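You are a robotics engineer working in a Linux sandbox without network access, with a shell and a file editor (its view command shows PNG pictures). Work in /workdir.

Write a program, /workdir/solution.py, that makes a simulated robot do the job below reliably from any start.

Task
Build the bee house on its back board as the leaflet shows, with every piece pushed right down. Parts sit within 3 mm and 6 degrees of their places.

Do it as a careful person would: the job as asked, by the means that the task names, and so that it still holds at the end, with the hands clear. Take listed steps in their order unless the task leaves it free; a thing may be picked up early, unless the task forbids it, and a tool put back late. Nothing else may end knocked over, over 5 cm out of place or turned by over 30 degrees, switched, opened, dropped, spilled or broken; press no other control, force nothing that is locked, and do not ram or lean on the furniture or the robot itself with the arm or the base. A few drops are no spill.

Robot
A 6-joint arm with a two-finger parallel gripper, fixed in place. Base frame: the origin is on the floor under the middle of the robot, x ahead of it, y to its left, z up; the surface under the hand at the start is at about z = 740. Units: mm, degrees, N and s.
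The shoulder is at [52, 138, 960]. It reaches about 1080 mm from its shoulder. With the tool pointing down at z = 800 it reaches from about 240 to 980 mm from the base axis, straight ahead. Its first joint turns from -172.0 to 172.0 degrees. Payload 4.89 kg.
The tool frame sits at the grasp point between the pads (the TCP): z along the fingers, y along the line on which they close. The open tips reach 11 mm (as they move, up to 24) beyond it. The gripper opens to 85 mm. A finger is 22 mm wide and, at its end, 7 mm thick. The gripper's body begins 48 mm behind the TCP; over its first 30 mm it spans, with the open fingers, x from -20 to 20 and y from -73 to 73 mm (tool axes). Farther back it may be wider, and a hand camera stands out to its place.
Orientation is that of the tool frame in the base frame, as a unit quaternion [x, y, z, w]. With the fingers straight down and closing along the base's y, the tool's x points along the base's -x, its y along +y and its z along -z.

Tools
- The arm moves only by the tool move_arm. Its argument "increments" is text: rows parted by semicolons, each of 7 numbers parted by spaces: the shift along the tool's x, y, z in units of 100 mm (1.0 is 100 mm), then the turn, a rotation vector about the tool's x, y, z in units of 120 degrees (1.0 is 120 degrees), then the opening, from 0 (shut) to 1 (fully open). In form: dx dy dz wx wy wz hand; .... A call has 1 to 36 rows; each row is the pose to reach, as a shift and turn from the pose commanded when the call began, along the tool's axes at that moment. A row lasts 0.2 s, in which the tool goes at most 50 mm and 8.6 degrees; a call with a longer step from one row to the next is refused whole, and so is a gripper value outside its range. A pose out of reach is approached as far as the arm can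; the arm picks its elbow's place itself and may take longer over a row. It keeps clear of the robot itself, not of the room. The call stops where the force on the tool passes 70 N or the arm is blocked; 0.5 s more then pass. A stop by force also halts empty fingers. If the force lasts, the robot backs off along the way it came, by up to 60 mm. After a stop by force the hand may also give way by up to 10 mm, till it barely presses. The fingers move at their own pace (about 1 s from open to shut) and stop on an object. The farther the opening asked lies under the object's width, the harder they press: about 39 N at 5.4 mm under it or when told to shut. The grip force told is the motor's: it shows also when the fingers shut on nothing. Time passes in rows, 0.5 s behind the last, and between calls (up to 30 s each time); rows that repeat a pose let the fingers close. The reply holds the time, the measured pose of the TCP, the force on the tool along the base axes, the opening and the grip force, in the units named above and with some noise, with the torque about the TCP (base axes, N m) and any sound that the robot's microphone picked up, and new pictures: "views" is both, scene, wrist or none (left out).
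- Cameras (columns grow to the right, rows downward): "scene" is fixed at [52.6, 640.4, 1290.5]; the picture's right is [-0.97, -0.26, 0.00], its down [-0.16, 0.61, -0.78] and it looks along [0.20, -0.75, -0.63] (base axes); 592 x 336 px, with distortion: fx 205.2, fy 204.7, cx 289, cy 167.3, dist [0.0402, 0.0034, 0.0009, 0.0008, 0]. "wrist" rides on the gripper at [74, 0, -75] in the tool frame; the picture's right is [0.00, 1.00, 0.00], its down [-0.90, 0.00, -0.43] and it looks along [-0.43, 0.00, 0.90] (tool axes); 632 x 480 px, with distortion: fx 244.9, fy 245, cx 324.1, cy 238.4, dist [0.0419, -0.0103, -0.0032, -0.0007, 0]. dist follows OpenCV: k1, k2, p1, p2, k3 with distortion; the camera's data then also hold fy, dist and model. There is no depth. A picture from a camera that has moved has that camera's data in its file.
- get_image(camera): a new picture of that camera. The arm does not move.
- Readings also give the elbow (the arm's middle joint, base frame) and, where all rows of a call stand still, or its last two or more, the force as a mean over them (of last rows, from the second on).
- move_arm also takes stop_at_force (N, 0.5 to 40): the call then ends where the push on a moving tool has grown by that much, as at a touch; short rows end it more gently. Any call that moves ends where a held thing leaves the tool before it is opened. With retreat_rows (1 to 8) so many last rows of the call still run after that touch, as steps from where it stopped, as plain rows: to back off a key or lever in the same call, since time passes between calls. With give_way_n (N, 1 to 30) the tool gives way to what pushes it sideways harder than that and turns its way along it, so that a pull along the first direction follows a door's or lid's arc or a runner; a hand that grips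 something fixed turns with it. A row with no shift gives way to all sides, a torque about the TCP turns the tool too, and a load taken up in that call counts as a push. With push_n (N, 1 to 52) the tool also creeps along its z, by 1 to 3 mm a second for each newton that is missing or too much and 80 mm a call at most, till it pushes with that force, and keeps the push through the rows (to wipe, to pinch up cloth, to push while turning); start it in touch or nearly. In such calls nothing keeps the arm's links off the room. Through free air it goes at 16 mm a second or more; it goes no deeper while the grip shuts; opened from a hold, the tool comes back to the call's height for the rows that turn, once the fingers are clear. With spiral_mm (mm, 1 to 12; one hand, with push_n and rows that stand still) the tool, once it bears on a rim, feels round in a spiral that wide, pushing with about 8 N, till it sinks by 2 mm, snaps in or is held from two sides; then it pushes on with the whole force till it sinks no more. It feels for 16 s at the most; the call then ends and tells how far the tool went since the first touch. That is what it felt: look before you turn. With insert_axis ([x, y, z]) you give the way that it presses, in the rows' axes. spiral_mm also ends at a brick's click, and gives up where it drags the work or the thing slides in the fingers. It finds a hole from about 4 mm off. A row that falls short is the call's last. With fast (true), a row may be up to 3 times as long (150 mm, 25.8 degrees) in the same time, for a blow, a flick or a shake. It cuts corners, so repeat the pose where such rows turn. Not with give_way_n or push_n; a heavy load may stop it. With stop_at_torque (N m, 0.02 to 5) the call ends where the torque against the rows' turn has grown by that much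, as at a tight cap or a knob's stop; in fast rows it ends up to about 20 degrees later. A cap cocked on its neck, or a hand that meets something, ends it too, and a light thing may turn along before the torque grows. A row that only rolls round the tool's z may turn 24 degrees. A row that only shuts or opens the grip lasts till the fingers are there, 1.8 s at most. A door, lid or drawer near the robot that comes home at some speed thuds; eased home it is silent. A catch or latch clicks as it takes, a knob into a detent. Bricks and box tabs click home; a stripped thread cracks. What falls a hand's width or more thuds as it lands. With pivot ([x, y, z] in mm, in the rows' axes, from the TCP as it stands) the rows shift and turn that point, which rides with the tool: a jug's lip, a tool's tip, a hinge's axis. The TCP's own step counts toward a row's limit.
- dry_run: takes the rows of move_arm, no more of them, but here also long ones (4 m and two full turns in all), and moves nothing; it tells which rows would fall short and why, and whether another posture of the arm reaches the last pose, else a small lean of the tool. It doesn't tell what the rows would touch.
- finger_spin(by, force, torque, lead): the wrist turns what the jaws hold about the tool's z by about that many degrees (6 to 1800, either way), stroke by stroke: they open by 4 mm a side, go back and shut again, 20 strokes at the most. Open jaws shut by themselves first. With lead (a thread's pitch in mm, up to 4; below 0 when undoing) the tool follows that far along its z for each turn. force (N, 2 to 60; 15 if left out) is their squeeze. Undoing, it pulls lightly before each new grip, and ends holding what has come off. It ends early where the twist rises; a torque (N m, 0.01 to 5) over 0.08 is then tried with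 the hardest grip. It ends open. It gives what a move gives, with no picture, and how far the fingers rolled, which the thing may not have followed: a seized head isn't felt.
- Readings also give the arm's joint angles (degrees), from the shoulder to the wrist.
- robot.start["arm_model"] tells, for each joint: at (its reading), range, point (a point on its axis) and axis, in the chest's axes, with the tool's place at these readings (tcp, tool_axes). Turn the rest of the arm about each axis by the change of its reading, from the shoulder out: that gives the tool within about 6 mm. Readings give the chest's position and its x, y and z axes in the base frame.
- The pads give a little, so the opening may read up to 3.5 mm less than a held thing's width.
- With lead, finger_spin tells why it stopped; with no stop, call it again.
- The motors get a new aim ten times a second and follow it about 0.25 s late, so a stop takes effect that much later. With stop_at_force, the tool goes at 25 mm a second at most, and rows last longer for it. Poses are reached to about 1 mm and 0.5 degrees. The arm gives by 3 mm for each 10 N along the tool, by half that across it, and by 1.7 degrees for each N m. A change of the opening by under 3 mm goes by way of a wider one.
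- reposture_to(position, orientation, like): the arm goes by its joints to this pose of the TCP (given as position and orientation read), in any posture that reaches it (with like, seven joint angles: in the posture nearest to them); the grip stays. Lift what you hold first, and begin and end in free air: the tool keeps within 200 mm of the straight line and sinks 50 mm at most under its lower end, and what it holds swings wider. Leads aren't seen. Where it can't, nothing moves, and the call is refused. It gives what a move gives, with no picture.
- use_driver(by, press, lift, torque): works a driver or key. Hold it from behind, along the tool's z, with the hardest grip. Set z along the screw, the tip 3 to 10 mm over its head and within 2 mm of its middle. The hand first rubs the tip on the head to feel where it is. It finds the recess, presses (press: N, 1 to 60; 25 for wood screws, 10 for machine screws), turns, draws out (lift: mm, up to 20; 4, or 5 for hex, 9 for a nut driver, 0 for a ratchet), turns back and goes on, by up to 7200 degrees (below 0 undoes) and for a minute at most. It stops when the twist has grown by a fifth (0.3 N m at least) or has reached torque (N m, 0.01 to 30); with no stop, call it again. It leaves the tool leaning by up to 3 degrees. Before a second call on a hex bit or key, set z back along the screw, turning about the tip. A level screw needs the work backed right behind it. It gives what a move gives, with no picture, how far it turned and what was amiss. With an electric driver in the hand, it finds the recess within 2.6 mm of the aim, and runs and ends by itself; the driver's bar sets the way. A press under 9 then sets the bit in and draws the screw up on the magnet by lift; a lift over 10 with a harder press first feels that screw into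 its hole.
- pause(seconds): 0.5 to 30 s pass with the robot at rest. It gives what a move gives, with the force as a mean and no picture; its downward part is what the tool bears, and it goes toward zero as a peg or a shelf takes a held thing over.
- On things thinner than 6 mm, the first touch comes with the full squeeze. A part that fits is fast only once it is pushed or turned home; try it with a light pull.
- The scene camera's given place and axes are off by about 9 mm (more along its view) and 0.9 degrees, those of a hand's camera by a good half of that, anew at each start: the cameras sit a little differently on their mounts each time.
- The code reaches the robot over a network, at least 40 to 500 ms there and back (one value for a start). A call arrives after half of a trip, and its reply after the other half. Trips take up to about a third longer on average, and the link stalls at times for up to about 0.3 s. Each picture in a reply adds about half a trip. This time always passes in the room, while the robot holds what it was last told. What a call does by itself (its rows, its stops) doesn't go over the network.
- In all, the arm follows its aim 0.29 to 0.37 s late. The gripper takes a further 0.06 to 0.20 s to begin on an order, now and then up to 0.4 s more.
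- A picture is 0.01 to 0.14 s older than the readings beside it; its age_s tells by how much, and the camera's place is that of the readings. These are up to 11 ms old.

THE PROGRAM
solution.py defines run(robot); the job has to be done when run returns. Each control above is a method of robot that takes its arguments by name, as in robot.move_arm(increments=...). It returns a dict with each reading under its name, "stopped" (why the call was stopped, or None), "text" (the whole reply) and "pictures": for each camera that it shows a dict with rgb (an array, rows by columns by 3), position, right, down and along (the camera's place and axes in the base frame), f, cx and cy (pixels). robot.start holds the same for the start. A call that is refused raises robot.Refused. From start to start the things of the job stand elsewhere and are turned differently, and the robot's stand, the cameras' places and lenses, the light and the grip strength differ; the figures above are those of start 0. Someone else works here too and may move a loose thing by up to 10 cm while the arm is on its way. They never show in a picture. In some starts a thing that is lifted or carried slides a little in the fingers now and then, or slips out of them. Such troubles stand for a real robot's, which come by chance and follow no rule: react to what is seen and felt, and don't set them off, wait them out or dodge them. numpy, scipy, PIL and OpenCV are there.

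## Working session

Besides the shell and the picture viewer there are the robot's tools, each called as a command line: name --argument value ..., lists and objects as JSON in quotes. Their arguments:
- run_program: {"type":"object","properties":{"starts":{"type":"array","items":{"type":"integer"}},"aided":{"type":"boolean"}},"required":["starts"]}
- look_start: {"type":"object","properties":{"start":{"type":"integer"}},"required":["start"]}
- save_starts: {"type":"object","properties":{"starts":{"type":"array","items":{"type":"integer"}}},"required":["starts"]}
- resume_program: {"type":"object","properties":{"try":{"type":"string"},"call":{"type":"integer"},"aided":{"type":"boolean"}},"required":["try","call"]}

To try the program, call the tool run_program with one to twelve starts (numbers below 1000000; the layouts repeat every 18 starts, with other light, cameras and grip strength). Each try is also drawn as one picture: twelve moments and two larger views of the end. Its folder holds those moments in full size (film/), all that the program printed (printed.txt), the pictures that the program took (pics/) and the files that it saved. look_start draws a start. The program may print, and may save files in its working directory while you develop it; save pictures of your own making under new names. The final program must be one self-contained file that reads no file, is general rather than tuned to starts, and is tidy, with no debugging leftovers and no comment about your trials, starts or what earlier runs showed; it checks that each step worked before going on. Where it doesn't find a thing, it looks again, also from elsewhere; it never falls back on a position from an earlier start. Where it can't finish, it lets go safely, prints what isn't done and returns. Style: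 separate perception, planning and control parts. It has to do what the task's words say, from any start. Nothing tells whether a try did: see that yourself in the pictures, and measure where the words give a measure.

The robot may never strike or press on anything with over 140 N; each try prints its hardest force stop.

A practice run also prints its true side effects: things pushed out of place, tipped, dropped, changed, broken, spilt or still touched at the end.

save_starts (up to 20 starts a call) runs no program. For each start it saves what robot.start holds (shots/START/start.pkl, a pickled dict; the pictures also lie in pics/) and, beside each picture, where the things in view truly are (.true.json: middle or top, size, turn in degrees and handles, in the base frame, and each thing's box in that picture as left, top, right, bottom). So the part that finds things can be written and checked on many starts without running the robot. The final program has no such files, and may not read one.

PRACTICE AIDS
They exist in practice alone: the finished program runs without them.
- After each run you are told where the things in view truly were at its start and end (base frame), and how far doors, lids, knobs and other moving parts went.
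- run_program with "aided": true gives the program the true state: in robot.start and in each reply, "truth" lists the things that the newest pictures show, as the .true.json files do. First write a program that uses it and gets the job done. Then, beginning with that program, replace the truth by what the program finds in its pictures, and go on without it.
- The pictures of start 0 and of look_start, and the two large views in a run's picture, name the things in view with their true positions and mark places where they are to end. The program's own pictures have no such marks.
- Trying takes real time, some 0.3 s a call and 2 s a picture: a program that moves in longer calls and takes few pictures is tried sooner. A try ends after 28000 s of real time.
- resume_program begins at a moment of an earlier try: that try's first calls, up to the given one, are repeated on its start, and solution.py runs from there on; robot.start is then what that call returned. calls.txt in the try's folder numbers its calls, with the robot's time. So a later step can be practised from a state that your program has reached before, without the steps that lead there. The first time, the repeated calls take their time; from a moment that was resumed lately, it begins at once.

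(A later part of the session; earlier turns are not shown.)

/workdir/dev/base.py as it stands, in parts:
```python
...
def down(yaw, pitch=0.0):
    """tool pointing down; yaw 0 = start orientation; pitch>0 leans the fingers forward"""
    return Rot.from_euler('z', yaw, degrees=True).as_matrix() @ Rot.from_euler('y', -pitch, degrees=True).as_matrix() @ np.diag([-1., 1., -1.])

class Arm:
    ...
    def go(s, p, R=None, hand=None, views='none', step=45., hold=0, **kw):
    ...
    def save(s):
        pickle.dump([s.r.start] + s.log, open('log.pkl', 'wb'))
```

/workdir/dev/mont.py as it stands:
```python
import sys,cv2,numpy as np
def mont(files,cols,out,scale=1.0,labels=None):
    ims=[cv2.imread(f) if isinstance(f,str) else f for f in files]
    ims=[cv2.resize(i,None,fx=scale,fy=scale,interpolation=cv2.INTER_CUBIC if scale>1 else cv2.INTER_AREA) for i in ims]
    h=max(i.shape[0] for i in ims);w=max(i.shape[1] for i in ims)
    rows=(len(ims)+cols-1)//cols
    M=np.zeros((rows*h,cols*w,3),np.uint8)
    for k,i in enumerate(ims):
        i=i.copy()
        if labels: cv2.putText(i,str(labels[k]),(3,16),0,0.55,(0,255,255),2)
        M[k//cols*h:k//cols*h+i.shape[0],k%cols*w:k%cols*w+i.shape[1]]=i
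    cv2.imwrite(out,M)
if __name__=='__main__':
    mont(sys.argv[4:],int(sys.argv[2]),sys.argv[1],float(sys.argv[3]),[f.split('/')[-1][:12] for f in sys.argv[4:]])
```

run_program --starts '[0]' --aided true

```text
start 0: the program ran to its end; ended at 24 s after 11 calls; force stops 0; side effects: none; picture: runs/003_start0/film.png
truly, at the start (base frame, mm): bee house back board middle [721.0, 172.0, 760.0], turned -95.0 degrees; floor board middle [765.0, 294.0, 767.0], turned 177.0 degrees; side board middle [658.0, 369.0, 767.0], turned 3.0 degrees; roof board middle [840.0, 369.0, 767.0], turned -2.0 degrees; shelf board middle [715.0, 419.0, 767.0], turned 6.0 degrees; side board middle [701.0, 471.0, 767.0], turned 3.0 degrees; roof board middle [840.0, 575.0, 767.0], turned -111.0 degrees; ridge post middle [979.0, 393.0, 767.0], turned 152.0 degrees; nesting block middle [651.0, -7.0, 754.0], turned -82.0 degrees; bamboo tube middle [619.0, -102.0, 764.0], turned -85.0 degrees; bamboo tube middle [532.0, -13.0, 764.0], turned -142.0 degrees; bamboo tube middle [615.0, -168.0, 764.0], turned 7.0 degrees; bamboo tube middle [843.0, -7.0, 764.0], turned 101.0 degrees; bamboo tube middle [497.0, 179.0, 764.0], turned 131.0 degrees; bamboo tube middle [553.0, 26.0, 764.0], turned -164.0 degrees; bamboo tube middle [680.0, -114.0, 764.0], turned 32.0 degrees
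truly, at the end (base frame, mm): bee house back board middle [721.0, 172.0, 760.0], turned -95.0 degrees; floor board middle [765.0, 294.0, 767.0], turned 177.0 degrees; side board middle [658.0, 369.0, 767.0], turned 3.0 degrees; roof board middle [840.0, 369.0, 767.0], turned -2.0 degrees; shelf board middle [715.0, 419.0, 767.0], turned 6.0 degrees; side board middle [701.0, 471.0, 767.0], turned 3.0 degrees; roof board middle [840.0, 575.0, 767.0], turned -111.0 degrees; ridge post middle [979.0, 393.0, 767.0], turned 152.0 degrees; nesting block middle [651.0, -7.0, 754.0], turned -82.0 degrees; bamboo tube middle [532.0, -13.0, 764.0], turned -142.0 degrees; bamboo tube middle [843.0, -7.0, 764.0], turned 101.0 degrees; bamboo tube middle [497.0, 179.0, 764.0], turned 131.0 degrees; bamboo tube middle [553.0, 26.0, 764.0], turned -164.0 degrees; drilled log middle [514.0, -77.0, 765.0], turned 167.0 degrees; drip tube middle [734.0, 694.0, 743.0]; tube plug middle [627.0, 675.0, 747.0], turned -90.0 degrees
.0001, 0.0], [-0.0001, 1.0, 0.0], [0.0, 0.0, 1.0]]
[761 172 840] time: 14.1 | position: [761.0, 171.1, 839.5] | orientation: [0.0, 1.0, -0.002, 0.0] | ft_force: [0.5, -0.4, -0.8] | mean force: [0.74, -0.13, -0.37] | ft_torque: [0.03, -0.02, -0.01] | finger_gap: 85.1 | grasp_force: 0.1 | joint angles: [3.1, 40.1, 0.0, 81.1, 121.2, 90.2, 3.1] | elbow: [332.9, 21.8, 1284.4] | joints allow a turn about the tool's z of: [170.0, -170.0] | chest position: [0.1, 0.2, 960.0] | chest axes: [[1.0, 0.0, 0.0], [0.0, 1.0, 0.0], [0.0, 0.0, 1.0]]
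[700 172 900] time: 16.1 | position: [699.9, 171.1, 899.5] | orientation: [0.0, 0.976, -0.001, -0.216] | ft_force: [-0.5, -0.3, -1.2] | mean force: [-0.97, -0.23, 0.31] | ft_torque: [-0.01, 0.0, 0.0] | finger_gap: 85.1 | grasp_force: 0.0 | joint angles: [2.9, 42.0, 0.0, 65.0, 82.0, 88.9, 2.6] | elbow: [344.6, 22.4, 1276.2] | joints allow a turn about the tool's z of: [170.0, -170.0] | chest position: [0.1, 0.2, 960.0] | chest axes: [[1.0, 0.0, 0.0], [0.0, 1.0, 0.0], [0.0, 0.0, 1.0]]
[680  -7 850] time: 18.4 | position: [680.7, -7.1, 849.5] | orientation: [0.0, 1.0, -0.001, -0.001] | ft_force: [0.4, 1.3, -0.2] | mean force: [0.41, -0.58, -0.37] | ft_torque: [0.03, 0.01, -0.03] | finger_gap: 85.1 | grasp_force: 0.1 | joint angles: [-13.0, 28.0, 0.0, 100.5, 128.4, 90.2, -13.1] | elbow: [254.3, -37.8, 1334.8] | joints allow a turn about the tool's z of: [180.0, -160.0] | chest position: [0.1, 0.2, 960.0] | chest axes: [[1.0, 0.0, 0.0], [0.0, 1.0, 0.0], [0.0, 0.0, 1.0]]
[760 400 880] time: 21.7 | position: [760.0, 399.4, 880.7] | orientation: [0.0, 1.0, -0.001, -0.001] | ft_force: [-0.7, -0.8, 0.4] | mean force: [0.11, 0.69, 0.14] | ft_torque: [0.01, 0.01, -0.02] | finger_gap: 85.1 | grasp_force: 0.1 | joint angles: [20.2, 49.0, 0.0, 58.1, 107.0, 90.1, 20.1] | elbow: [360.8, 114.6, 1238.7] | joints allow a turn about the tool's z of: [150.0, -190.0] | chest position: [0.1, 0.2, 960.0] | chest axes: [[1.0, 0.0001, 0.0], [-0.0001, 1.0, 0.0], [0.0, 0.0, 1.0]]
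[880 400 880] time: 23.9 | position: [879.5, 399.2, 880.2] | orientation: [0.0, 1.0, -0.001, 0.003] | ft_force: [0.3, -0.3, 0.6] | mean force: [-0.44, -0.07, 0.74] | ft_torque: [0.0, -0.04, -0.01] | finger_gap: 85.1 | grasp_force: 0.1 | joint angles: [17.6, 77.8, 0.0, 1.6, 79.7, 90.2, 17.5] | elbow: [452.2, 131.1, 1050.9] | joints allow a turn about the tool's z of: [150.0, -190.0] | chest position: [0.1, 0.2, 960.0] | chest axes: [[1.0, 0.0, 0.0], [0.0, 1.0, 0.0], [0.0, 0.0, 1.0]]
```

```bash
cd /workdir; ls runs/003_start0 runs/003_start0/pics; cat runs/003_start0/calls.txt | cut -c1-200; head -c 2500 runs/003_start0/printed.txt; python3 dev/mont.py dev/a.png 3 1 runs/003_start0/pics/00[1-6]*wrist.png
```

```text
runs/003_start0:
calls.txt
film
film.png
log.pkl
pics
printed.txt
solution.py

runs/003_start0/pics:
000_scene.json
000_scene.png
000_wrist.json
000_wrist.png
001_wrist.json
001_wrist.png
002_wrist.json
002_wrist.png
003_wrist.json
003_wrist.png
005_wrist.json
005_wrist.png
006_wrist.json
006_wrist.png
007_wrist.json
007_wrist.png
009_wrist.json
009_wrist.png
010_wrist.json
010_wrist.png
011_wrist.json
011_wrist.png
013_wrist.json
013_wrist.png
014_wrist.json
014_wrist.png
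1 2.4 s move_arm
2 4.3 s move_arm
3 6.2 s move_arm
4 8.2 s move_arm
5 10.1 s move_arm
6 12.4 s move_arm
7 14.1 s move_arm
8 16.1 s move_arm
9 18.4 s move_arm
10 21.7 s move_arm
11 23.9 s move_arm
dict_keys(['stopped', 'text', 'time', 'position', 'orientation', 'ft_force', 'ft_torque', 'finger_gap', 'grasp_force', 'joint angles', 'elbow', 'chest position', 'chest axes', 'truth', 'pictures', 'arm_model'])
[ 700    0 1050] time: 2.4 | position: [700.1, 0.0, 1050.2] | orientation: [-0.001, 0.985, 0.0, 0.175] | ft_force: [-0.9, 0.0, -0.4] | mean force: [0.71, -0.5, 0.24] | ft_torque: [-0.03, -0.06, -0.01] | finger_gap: 85.1 | grasp_force: 0.2 | joint angles: [-13.9, 10.5, 0.0, 99.5, 129.6, 85.2, -13.3] | elbow: [135.6, -12.9, 1377.0] | joints allow a turn about the tool's z of: [180.0, -160.0] | chest position: [0.1, 0.2, 960.0] | chest axes: [[1.0, 0.0, 0.0], [0.0, 1.0, 0.0], [0.0, 0.0, 1.0]]
[ 800    0 1020] time: 4.3 | position: [799.6, -0.4, 1020.6] | orientation: [0.0, 0.976, -0.002, 0.218] | ft_force: [0.4, 0.2, -0.1] | mean force: [1.06, 0.31, -0.12] | ft_torque: [0.0, 0.0, -0.01] | finger_gap: 85.1 | grasp_force: 0.0 | joint angles: [-12.1, 23.6, 0.0, 89.2, 137.5, 85.0, -11.1] | elbow: [227.0, -28.0, 1350.6] | joints allow a turn about the tool's z of: [180.0, -160.0] | chest position: [0.1, 0.2, 960.0] | chest axes: [[1.0, 0.0, 0.0], [0.0, 1.0, 0.0], [0.0, 0.0, 1.0]]
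[ 850  -80 1000] time: 6.2 | position: [850.7, -81.2, 1001.4] | orientation: [0.0, 0.966, 0.001, 0.257] | ft_force: [0.4, 0.0, -0.1] | mean force: [0.55, -0.15, 0.26] | ft_torque: [0.0, 0.0, -0.04] | finger_gap: 85.1 | grasp_force: 0.1 | joint angles: [-18.4, 30.7, 0.0, 83.7, 142.9, 80.9, -16.1] | elbow: [266.7, -61.0, 1328.8] | joints allow a turn about the tool's z of: [190.0, -160.0] | chest position: [0.1, 0.2, 960.0] | chest axes: [[1.0, 0.0, 0.0], [0.0, 1.0, 0.0], [0.0, 0.0, 1.0]]
[ 850   60 1000] time: 8.2 | position: [850.7, 59.4, 1001.3] | orientation: [0.0, 0.966, 0.0, 0.257] | ft_force: [0.2, 0.5, 0.8] | mean force: [0.31, 0.17, 0.32] | ft_torque: [-0.02, -0.03, -0.02] | finger_gap: 85.1 | grasp_force: 0.0 | joint angles: [-6.4, 30.6, 0.0, 84.1, 144.4, 86.8, -5.6] | elbow: [276.8, -16.4, 1328.8] | joints allow a turn about the tool's z of: [180.0, -170.0] | chest position: [0.1, 0.2, 960.0] | chest axes: [[1.0, 0.0001, 0.0], [-0.0001, 1.0, 0.0], [0.0, 0.0, 1.0]]
[830   0 920] time: 10.1 | position: [830.0, -0.5, 921.5] | orientation: [-0.001, 0.976, -0.001, 0.217] | ft_force: [-0.7, 0.2, 0.5] | mean force: [0.02, -0.49, -0.26] | ft_torque: [-0.03, 0.0, 0.01] | finger_gap: 85.1 | grasp_force: 0.1 | joint angles: [-11.6, 33.6, 0.0, 89.7, 148.0, 85.2, -10.6] | elbow: [292.1
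```

View /workdir/dev/a.png

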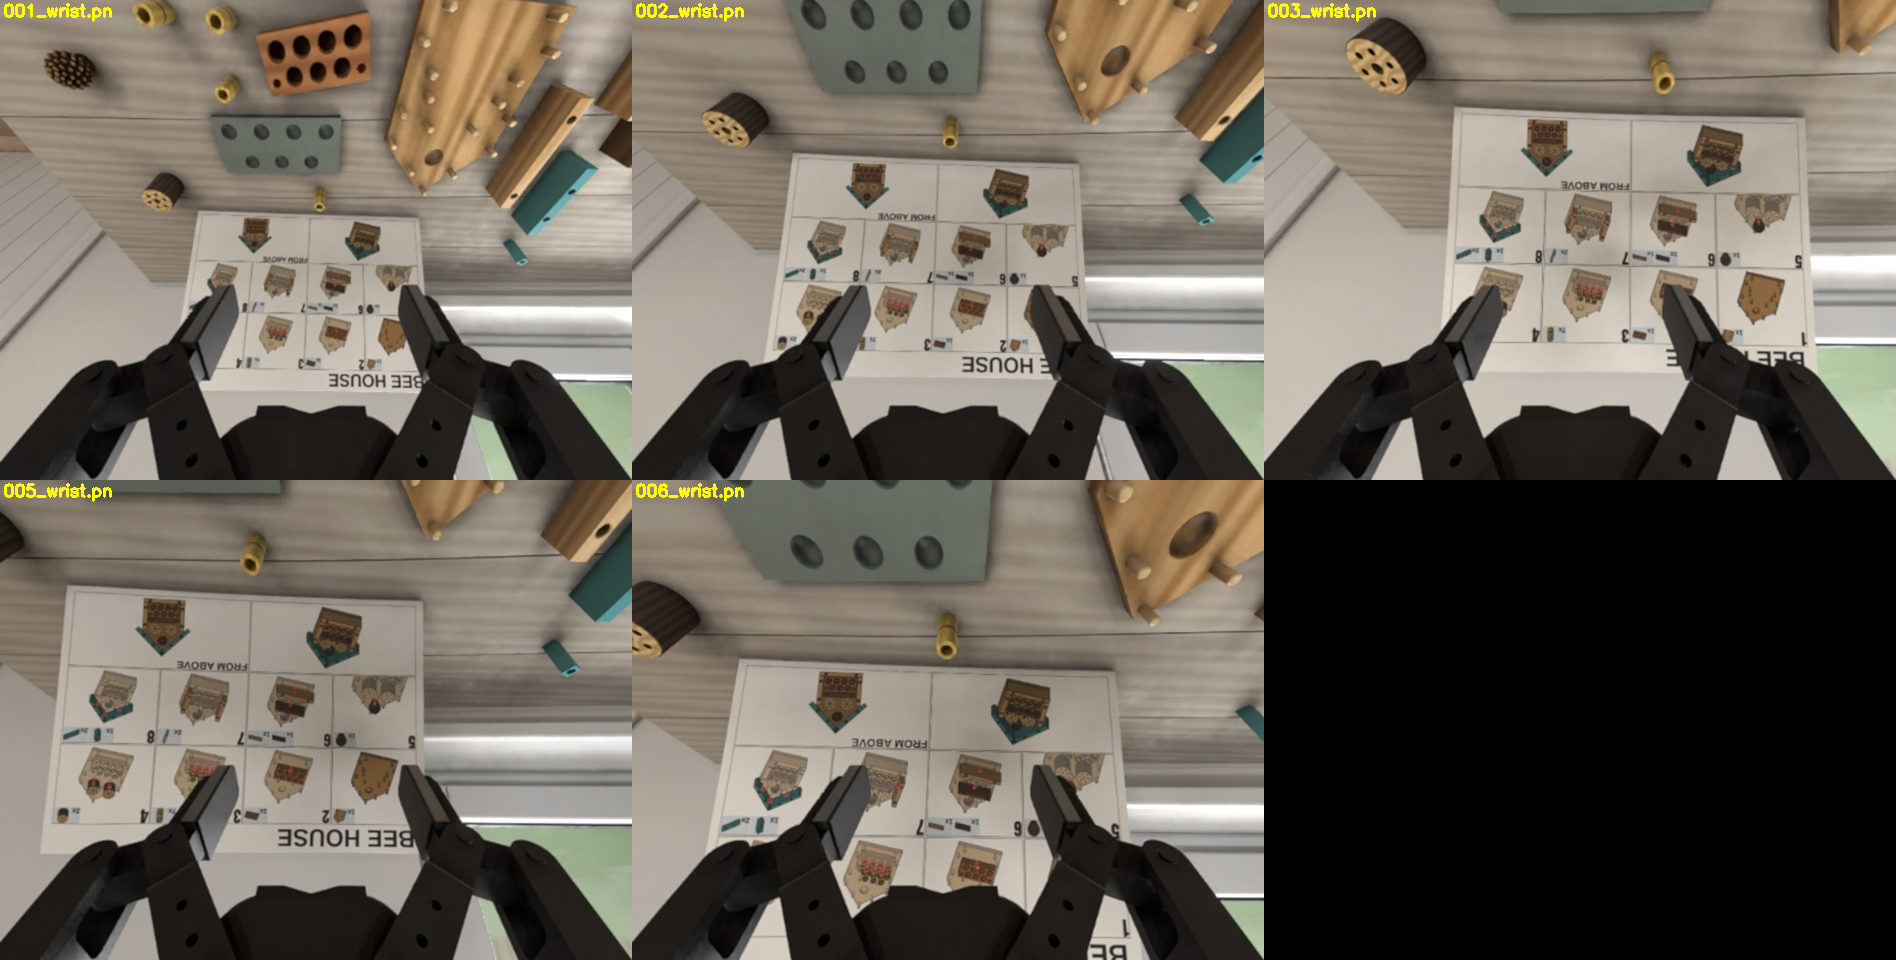

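View /workdir/runs/003_start0/film.png

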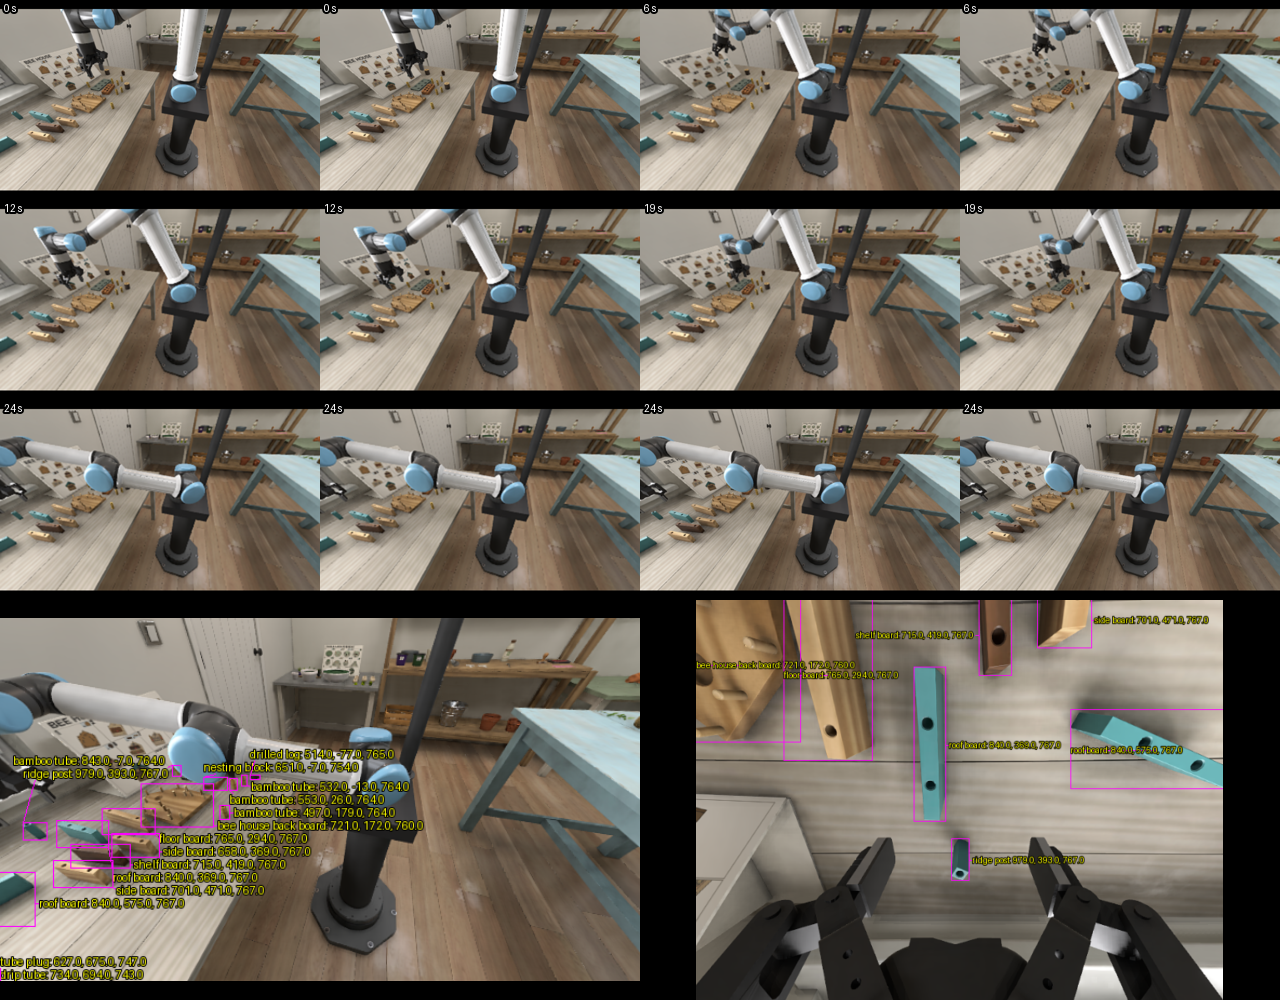

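```bash
cd /workdir; python3 dev/mont.py dev/a.png 3 1 runs/003_start0/pics/0{07,09,10,11,13,14}*wrist.png
python3 - <<'E'
import pickle,numpy as np,cv2
L=pickle.load(open('runs/003_start0/log.pkl','rb'))
seen={}
for r in L:
    for t in r.get('truth',[]) if not isinstance(r.get('truth'),dict) else sum(r['truth'].values(),[]):
        seen[(t['name'],tuple(t['centre']))]=t
for k,t in seen.items(): print(t)
def ray(p,uv):
    K=np.array([[p['f'],0,p['cx']],[0,p['fy'],p['cy']],[0,0,1]])
    n=cv2.undistortPoints(np.array([[uv]],float),K,np.array(p['dist']))[0,0]
    d=p['right']*n[0]+p['down']*n[1]+p['along'];return p['position'],d/np.linalg.norm(d)
def tri(obs):
    A=np.zeros((3,3));b=np.zeros(3)
    for i,uv in obs:
        o,d=ray(L[i]['pictures']['wrist'],uv);M=np.eye(3)-np.outer(d,d);A+=M;b+=M@o
    return np.linalg.solve(A,b)
print(tri([(1,(198,211)),(2,(161,153)),(3,(191,108)),(4,(68,106)),(5,(108,179))]))
print(tri([(1,(418,217)),(2,(446,163)),(3,(540,118)),(4,(422,121)),(5,(482,191))]))
print(tri([(2,(130,377)),(4,(41,374))]))
print(tri([(3,(551,372)),(1,(424,391))]))
E
```

```text
{'name': 'bee house back board', 'centre': [721.0, 172.0, 760.0], 'size': [156.0, 230.0, 40.0], 'yaw': -95.0, 'tilt': 0, 'foot_top_z': [740.0, 780.0]}
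{'name': 'floor board', 'centre': [765.0, 294.0, 767.0], 'size': [156.0, 16.0, 55.0], 'yaw': 177.0, 'tilt': 0, 'foot_top_z': [740.0, 795.0]}
{'name': 'side board', 'centre': [658.0, 369.0, 767.0], 'size': [108.0, 16.0, 55.0], 'yaw': 3.0, 'tilt': 0, 'foot_top_z': [740.0, 795.0]}
{'name': 'roof board', 'centre': [840.0, 369.0, 767.0], 'size': [130.0, 16.0, 55.0], 'yaw': -2.0, 'tilt': 0, 'foot_top_z': [740.0, 795.0]}
{'name': 'shelf board', 'centre': [715.0, 419.0, 767.0], 'size': [122.0, 16.0, 55.0], 'yaw': 6.0, 'tilt': 0, 'foot_top_z': [740.0, 795.0]}
{'name': 'side board', 'centre': [701.0, 471.0, 767.0], 'size': [108.0, 16.0, 55.0], 'yaw': 3.0, 'tilt': 0, 'foot_top_z': [740.0, 795.0]}
{'name': 'roof board', 'centre': [840.0, 575.0, 767.0], 'size': [130.0, 16.0, 55.0], 'yaw': -111.0, 'tilt': 0, 'foot_top_z': [740.0, 795.0]}
{'name': 'ridge post', 'centre': [979.0, 393.0, 767.0], 'size': [16.0, 16.0, 55.0], 'yaw': 152.0, 'tilt': 0, 'foot_top_z': [740.0, 795.0]}
{'name': 'nesting block', 'centre': [651.0, -7.0, 754.0], 'size': [120.0, 58.0, 28.0], 'yaw': -82.0, 'tilt': 0, 'foot_top_z': [740.0, 768.0]}
{'name': 'bamboo tube', 'centre': [619.0, -102.0, 764.0], 'size': [18.0, 17.0, 49.0], 'yaw': -85.0, 'tilt': 0, 'foot_top_z': [740.0, 789.0]}
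{'name': 'bamboo tube', 'centre': [532.0, -13.0, 764.0], 'size': [18.0, 17.0, 49.0], 'yaw': -142.0, 'tilt': 0, 'foot_top_z': [740.0, 789.0]}
{'name': 'bamboo tube', 'centre': [615.0, -168.0, 764.0], 'size': [18.0, 17.0, 49.0], 'yaw': 7.0, 'tilt': 0, 'foot_top_z': [740.0, 789.0]}
{'name': 'bamboo tube', 'centre': [843.0, -7.0, 764.0], 'size': [18.0, 17.0, 49.0], 'yaw': 101.0, 'tilt': 0, 'foot_top_z': [740.0, 789.0]}
{'name': 'bamboo tube', 'centre': [497.0, 179.0, 764.0], 'size': [18.0, 17.0, 49.0], 'yaw': 131.0, 'tilt': 0, 'foot_top_z': [740.0, 789.0]}
{'name': 'bamboo tube', 'centre': [553.0, 26.0, 764.0], 'size': [18.0, 17.0, 49.0], 'yaw': -164.0, 'tilt': 0, 'foot_top_z': [740.0, 789.0]}
{'name': 'bamboo tube', 'centre': [680.0, -114.0, 764.0], 'size': [18.0, 17.0, 49.0], 'yaw': 32.0, 'tilt': 0, 'foot_top_z': [740.0, 789.0]}
[ 906.17997742 -239.79300754  731.84097169]
[920.00346701 182.62815549 732.66001218]
[1057.12179675 -245.00992838  994.58278679]
[1044.08233547  154.63677153  996.50515459]
```

View /workdir/dev/a.png

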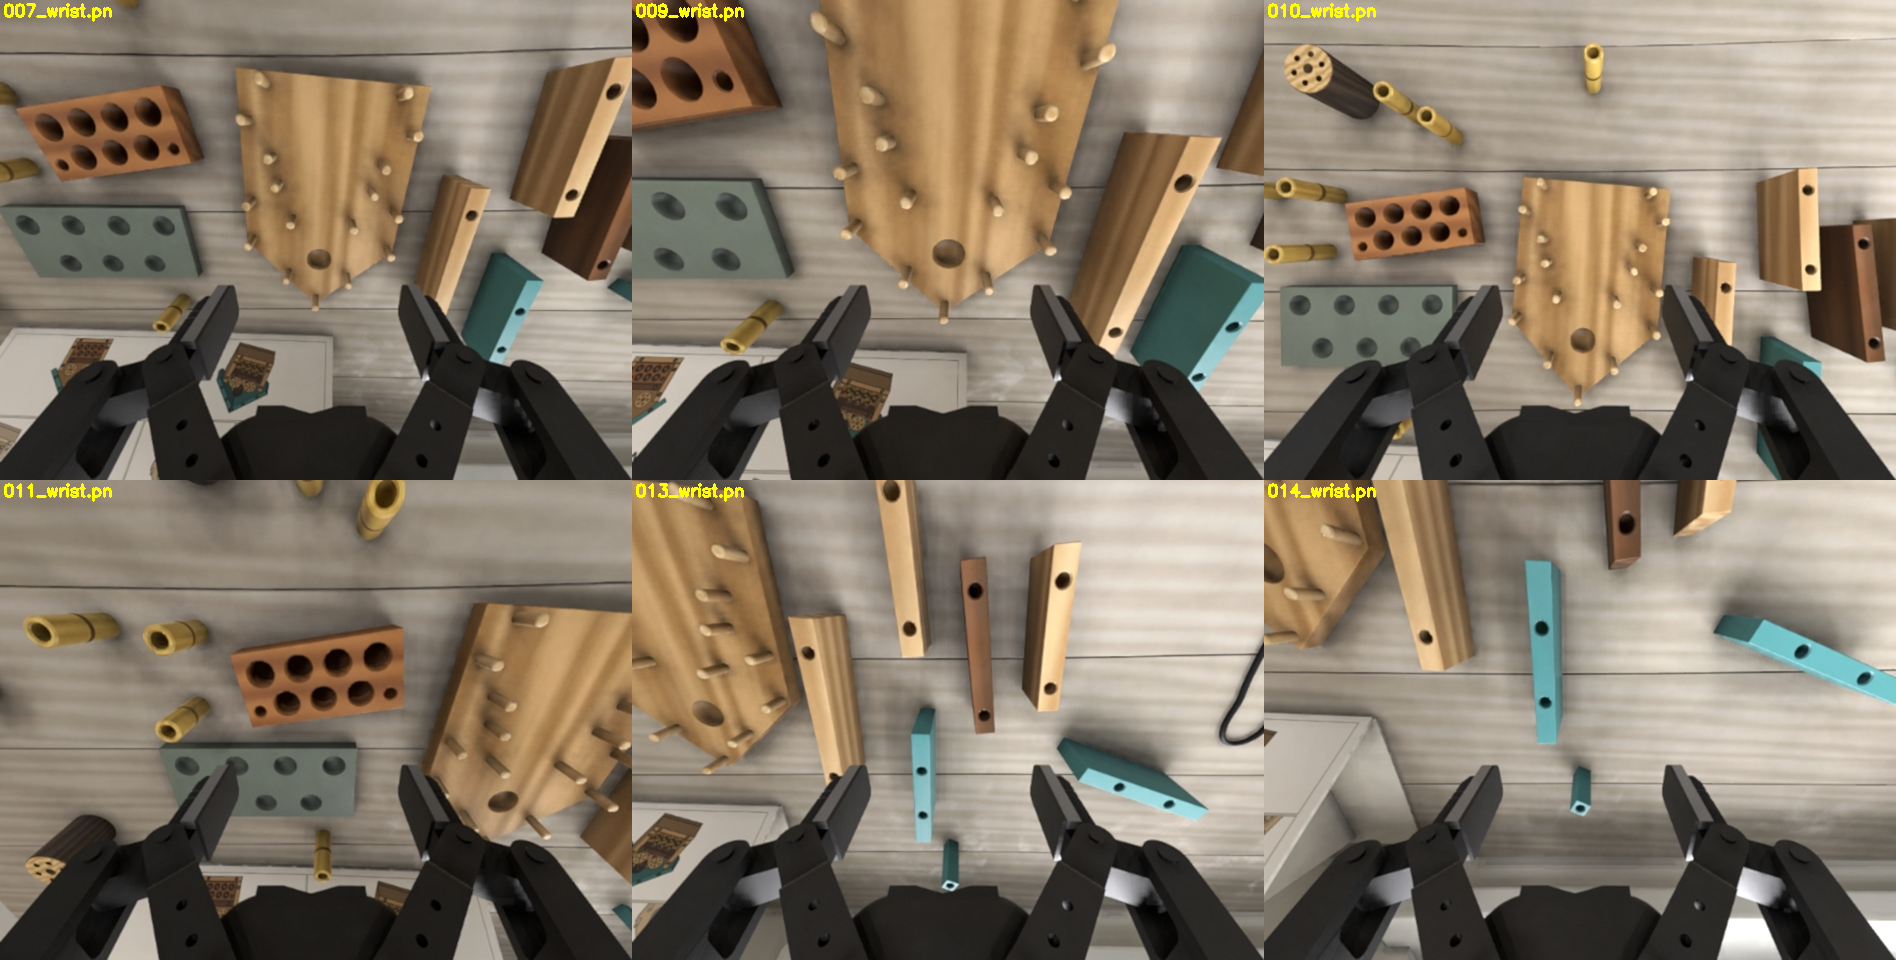

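```bash
cd /workdir; cat dev/base.py > solution.py; cat >> solution.py <<'E'

CAM = np.array([74., 0, -76]); AL = np.array([-0.431, 0, 0.902])
def run(robot):
    a = Arm(robot)
    def shot(p, R):
        r = a.go(p, R, views='wrist', hold=2)
        print(len(a.log), np.round(p), r['position'], r['stopped'])
    def look(t, R, dist, off=0.0):
        dn = np.array([-0.902, 0, -0.431])
        shot(np.array(t) - R @ (AL * dist + dn * off + CAM), R)
    o = np.array([906., -240, 738]); ex = np.array([14., 423, 0]); ey = np.array([146., -5, 260])
    R = down(-1.9, 35)
    a.go([750, 100, 1020], R)
    for v, us in ((0.80, (0.87, 0.62, 0.37, 0.13)), (0.50, (0.13, 0.37, 0.62, 0.87))):
        for u in us:
            look(o + u * ex + v * ey, R, 138, -10)
    look(o + 0.75 * ex + 0.27 * ey, R, 138, -45)
    look(o + 0.25 * ex + 0.27 * ey, R, 138, -45)
    a.go([700, 0, 950], down(0))
    B = [721, 172, 755]
    for yaw, pitch, d in ((0, -25, 230), (0, 0, 230), (45, 0, 230), (90, 0, 230), (90, -25, 230), (140, -10, 230), (60, 20, 250), (0, 20, 250), (-60, 20, 250), (-90, 0, 230), (-90, -25, 230), (-140, -10, 230)):
        look(B, down(yaw, pitch), d, -40)
    a.go([600, 0, 950], down(0))
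    for t in ([651, -7, 768], [514, -77, 790], [640, -290, 770], [830, -225, 770]):
        for yaw, pitch, d in ((0, -25, 170), (0, 15, 170), (-70, 15, 170)):
            look(t, down(yaw, pitch), d, -20)
    a.go([600, 0, 1000], down(0))
    a.go([600, 400, 1000], down(0))
    for t in ([700, 400, 790], [800, 450, 790]):
        for yaw, pitch, d in ((0, -15, 220), (70, 5, 220), (0, 15, 220), (-60, 5, 220)):
            look(t, down(yaw, pitch), d, -40)
    a.save()
E
```

```text
(no output)
```

run_program --starts '[0]' --aided true

```text
start 0: the program ran to its end; ended at 119 s after 47 calls; force stops 0; side effects: none; picture: runs/004_start0/film.png
truly, at the start (base frame, mm): bee house back board middle [721.0, 172.0, 760.0], turned -95.0 degrees; floor board middle [765.0, 294.0, 767.0], turned 177.0 degrees; side board middle [658.0, 369.0, 767.0], turned 3.0 degrees; roof board middle [840.0, 369.0, 767.0], turned -2.0 degrees; shelf board middle [715.0, 419.0, 767.0], turned 6.0 degrees; side board middle [701.0, 471.0, 767.0], turned 3.0 degrees; roof board middle [840.0, 575.0, 767.0], turned -111.0 degrees; ridge post middle [979.0, 393.0, 767.0], turned 152.0 degrees; nesting block middle [651.0, -7.0, 754.0], turned -82.0 degrees; bamboo tube middle [619.0, -102.0, 764.0], turned -85.0 degrees; bamboo tube middle [532.0, -13.0, 764.0], turned -142.0 degrees; bamboo tube middle [615.0, -168.0, 764.0], turned 7.0 degrees; bamboo tube middle [843.0, -7.0, 764.0], turned 101.0 degrees; bamboo tube middle [497.0, 179.0, 764.0], turned 131.0 degrees; bamboo tube middle [553.0, 26.0, 764.0], turned -164.0 degrees; bamboo tube middle [680.0, -114.0, 764.0], turned 32.0 degrees
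truly, at the end (base frame, mm): bee house back board middle [721.0, 172.0, 760.0], turned -95.0 degrees; floor board middle [765.0, 294.0, 767.0], turned 177.0 degrees; side board middle [658.0, 369.0, 767.0], turned 3.0 degrees; roof board middle [840.0, 369.0, 767.0], turned -2.0 degrees; shelf board middle [715.0, 419.0, 767.0], turned 6.0 degrees; side board middle [701.0, 471.0, 767.0], turned 3.0 degrees; roof board middle [840.0, 575.0, 767.0], turned -111.0 degrees; ridge post middle [979.0, 393.0, 767.0], turned 152.0 degrees; nesting block middle [651.0, -7.0, 754.0], turned -82.0 degrees; bamboo tube middle [619.0, -102.0, 764.0], turned -85.0 degrees; bamboo tube middle [532.0, -13.0, 764.0], turned -142.0 degrees; bamboo tube middle [615.0, -168.0, 764.0], turned 7.0 degrees; bamboo tube middle [843.0, -7.0, 764.0], turned 101.0 degrees; bamboo tube middle [497.0, 179.0, 764.0], turned 131.0 degrees; bamboo tube middle [553.0, 26.0, 764.0], turned -164.0 degrees; bamboo tube middle [680.0, -114.0, 764.0], turned 32.0 degrees
2 [1024.  124. 1003.] [1023.2, 124.4, 1004.0] None
3 [1020.   19. 1003.] [1021.3, 17.7, 1004.2] None
4 [1017.  -87. 1003.] [1017.0, -87.5, 1005.1] None
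5 [1014. -189. 1003.] [1013.0, -189.8, 1004.6] None
6 [ 970. -187.  925.] [968.4, -188.0, 926.2] None
7 [973. -86. 925.] [972.7, -86.7, 924.6] None
8 [977.  20. 925.] [976.3, 19.5, 924.6] None
9 [980. 126. 925.] [981.0, 125.1, 924.4] None
10 [962.  76. 895.] [963.1, 74.6, 896.0] None
11 [ 955. -136.  895.] [956.3, -136.8, 896.5] None
13 [794. 172. 885.] [793.2, 171.1, 885.9] None
14 [732. 172. 904.] [732.0, 171.1, 904.1] None
15 [729. 180. 904.] [728.8, 179.0, 903.8] None
16 [721. 183. 904.] [721.3, 182.0, 904.2] None
17 [721. 245. 885.] [721.4, 244.1, 885.5] None
18 [693. 196. 900.] [693.4, 194.4, 899.7] None
19 [694. 125. 912.] [693.8, 123.8, 912.4] None
20 [666. 172. 912.] [666.2, 170.9, 912.7] None
21 [694. 219. 912.] [693.9, 219.1, 912.2] None
22 [721. 161. 904.] [721.3, 160.1, 904.3] None
23 [721.  99. 885.] [721.3, 98.3, 885.5] None
24 [693. 148. 900.] [693.4, 147.3, 899.5] None
26 [704.  -7. 838.] [703.6, -7.9, 836.9] None
27 [647.  -7. 856.] [646.7, -8.1, 855.6] None
28 [650.  -3. 856.] [650.2, -4.4, 856.0] None
29 [567. -77. 860.] [567.8, -77.6, 860.0] None
30 [510. -77. 878.] [510.1, -78.0, 878.2] None
31 [513. -73. 878.] [512.6, -74.0, 877.9] None
32 [ 693. -290.  840.] [693.0, -290.5, 841.1] None
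33 [ 636. -290.  858.] [636.8, -290.1, 858.4] None
34 [ 639. -286.  858.] [638.5, -287.1, 858.1] None
35 [ 883. -225.  840.] [853.3, -233.3, 842.9] None
36 [ 826. -225.  858.] [795.5, -223.4, 855.2] None
37 [ 829. -221.  858.] [798.4, -220.7, 855.4] None
40 [751. 400. 921.] [805.6, 407.4, 883.2] None
41 [701. 403. 930.] [756.2, 417.9, 888.3] None
42 [679. 400. 929.] [734.5, 418.5, 885.4] None
43 [702. 397. 930.] [756.2, 413.3, 889.0] None
44 [851. 450. 921.] [844.3, 430.0, 889.0] None
45 [801. 453. 930.] [804.1, 460.9, 885.6] None
46 [779. 450. 929.] [784.8, 469.8, 879.5] None
47 [802. 447. 930.] [801.7, 455.6, 886.3] None
```

```bash
cd /workdir; ls runs/ runs/004*/pics | grep -v json | tr '\n' ' '
```

```text
runs/: 002_start1 003_start0 004_start0  runs/004_start0/pics: 000_scene.png 000_wrist.png 002_wrist.png 003_wrist.png 005_wrist.png 006_wrist.png 007_wrist.png 009_wrist.png 010_wrist.png 011_wrist.png 013_wrist.png 014_wrist.png 017_wrist.png 018_wrist.png 019_wrist.png 021_wrist.png 022_wrist.png 023_wrist.png 025_wrist.png 026_wrist.png 028_wrist.png 029_wrist.png 031_wrist.png 032_wrist.png 035_wrist.png 036_wrist.png 037_wrist.png 039_wrist.png 040_wrist.png 042_wrist.png 043_wrist.png 045_wrist.png 046_wrist.png 048_wrist.png 049_wrist.png 051_wrist.png 055_wrist.png 056_wrist.png 058_wrist.png 059_wrist.png 061_wrist.png 062_wrist.png 063_wrist.png 065_wrist.png 
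```

```bash
cd /workdir; python3 - <<'E'
import sys; sys.path.insert(0,'dev')
from mont import *
import pickle
L=pickle.load(open('runs/004_start0/log.pkl','rb'))
print(L[35]['text'])
ims=[cv2.rotate(L[i]['pictures']['wrist']['rgb'][:,:,::-1],cv2.ROTATE_180)[140:400,180:440] for i in (2,3,4,5,9,8,7,6)]
mont(ims[:4],2,'dev/a.png',3.2)
mont(ims[4:],2,'dev/b.png',3.2)
ims=[cv2.rotate(L[i]['pictures']['wrist']['rgb'][:,:,::-1],cv2.ROTATE_180)[190:480,160:450] for i in (10,11)]
mont(ims,2,'dev/c.png',3.2)
E
```

```text
time: 85.9
position: [853.3, -233.3, 842.9]
orientation: [0.073, 0.982, -0.009, -0.176]
ft_force: [0.3, -0.2, 0.6]
ft_torque: [0.02, -0.03, -0.04]
finger_gap: 85.1
grasp_force: 0.0
joint angles: [-23.5, 78.3, 0.0, 3.6, 62.8, 97.5, -13.7]
elbow: [445.9, -160.1, 1044.3]
out of reach, approached as far as the arm can: row 9 (row 9: joint 3 at its end (1 is at the shoulder); short by 6.0 mm and 2.0 degrees)
joints allow a turn about the tool's z of: [180.0, -160.0]
chest position: [0.1, 0.2, 960.0]
chest axes: [[1.0, 0.0001, 0.0], [-0.0001, 1.0, 0.0], [0.0, 0.0, 1.0]]
```

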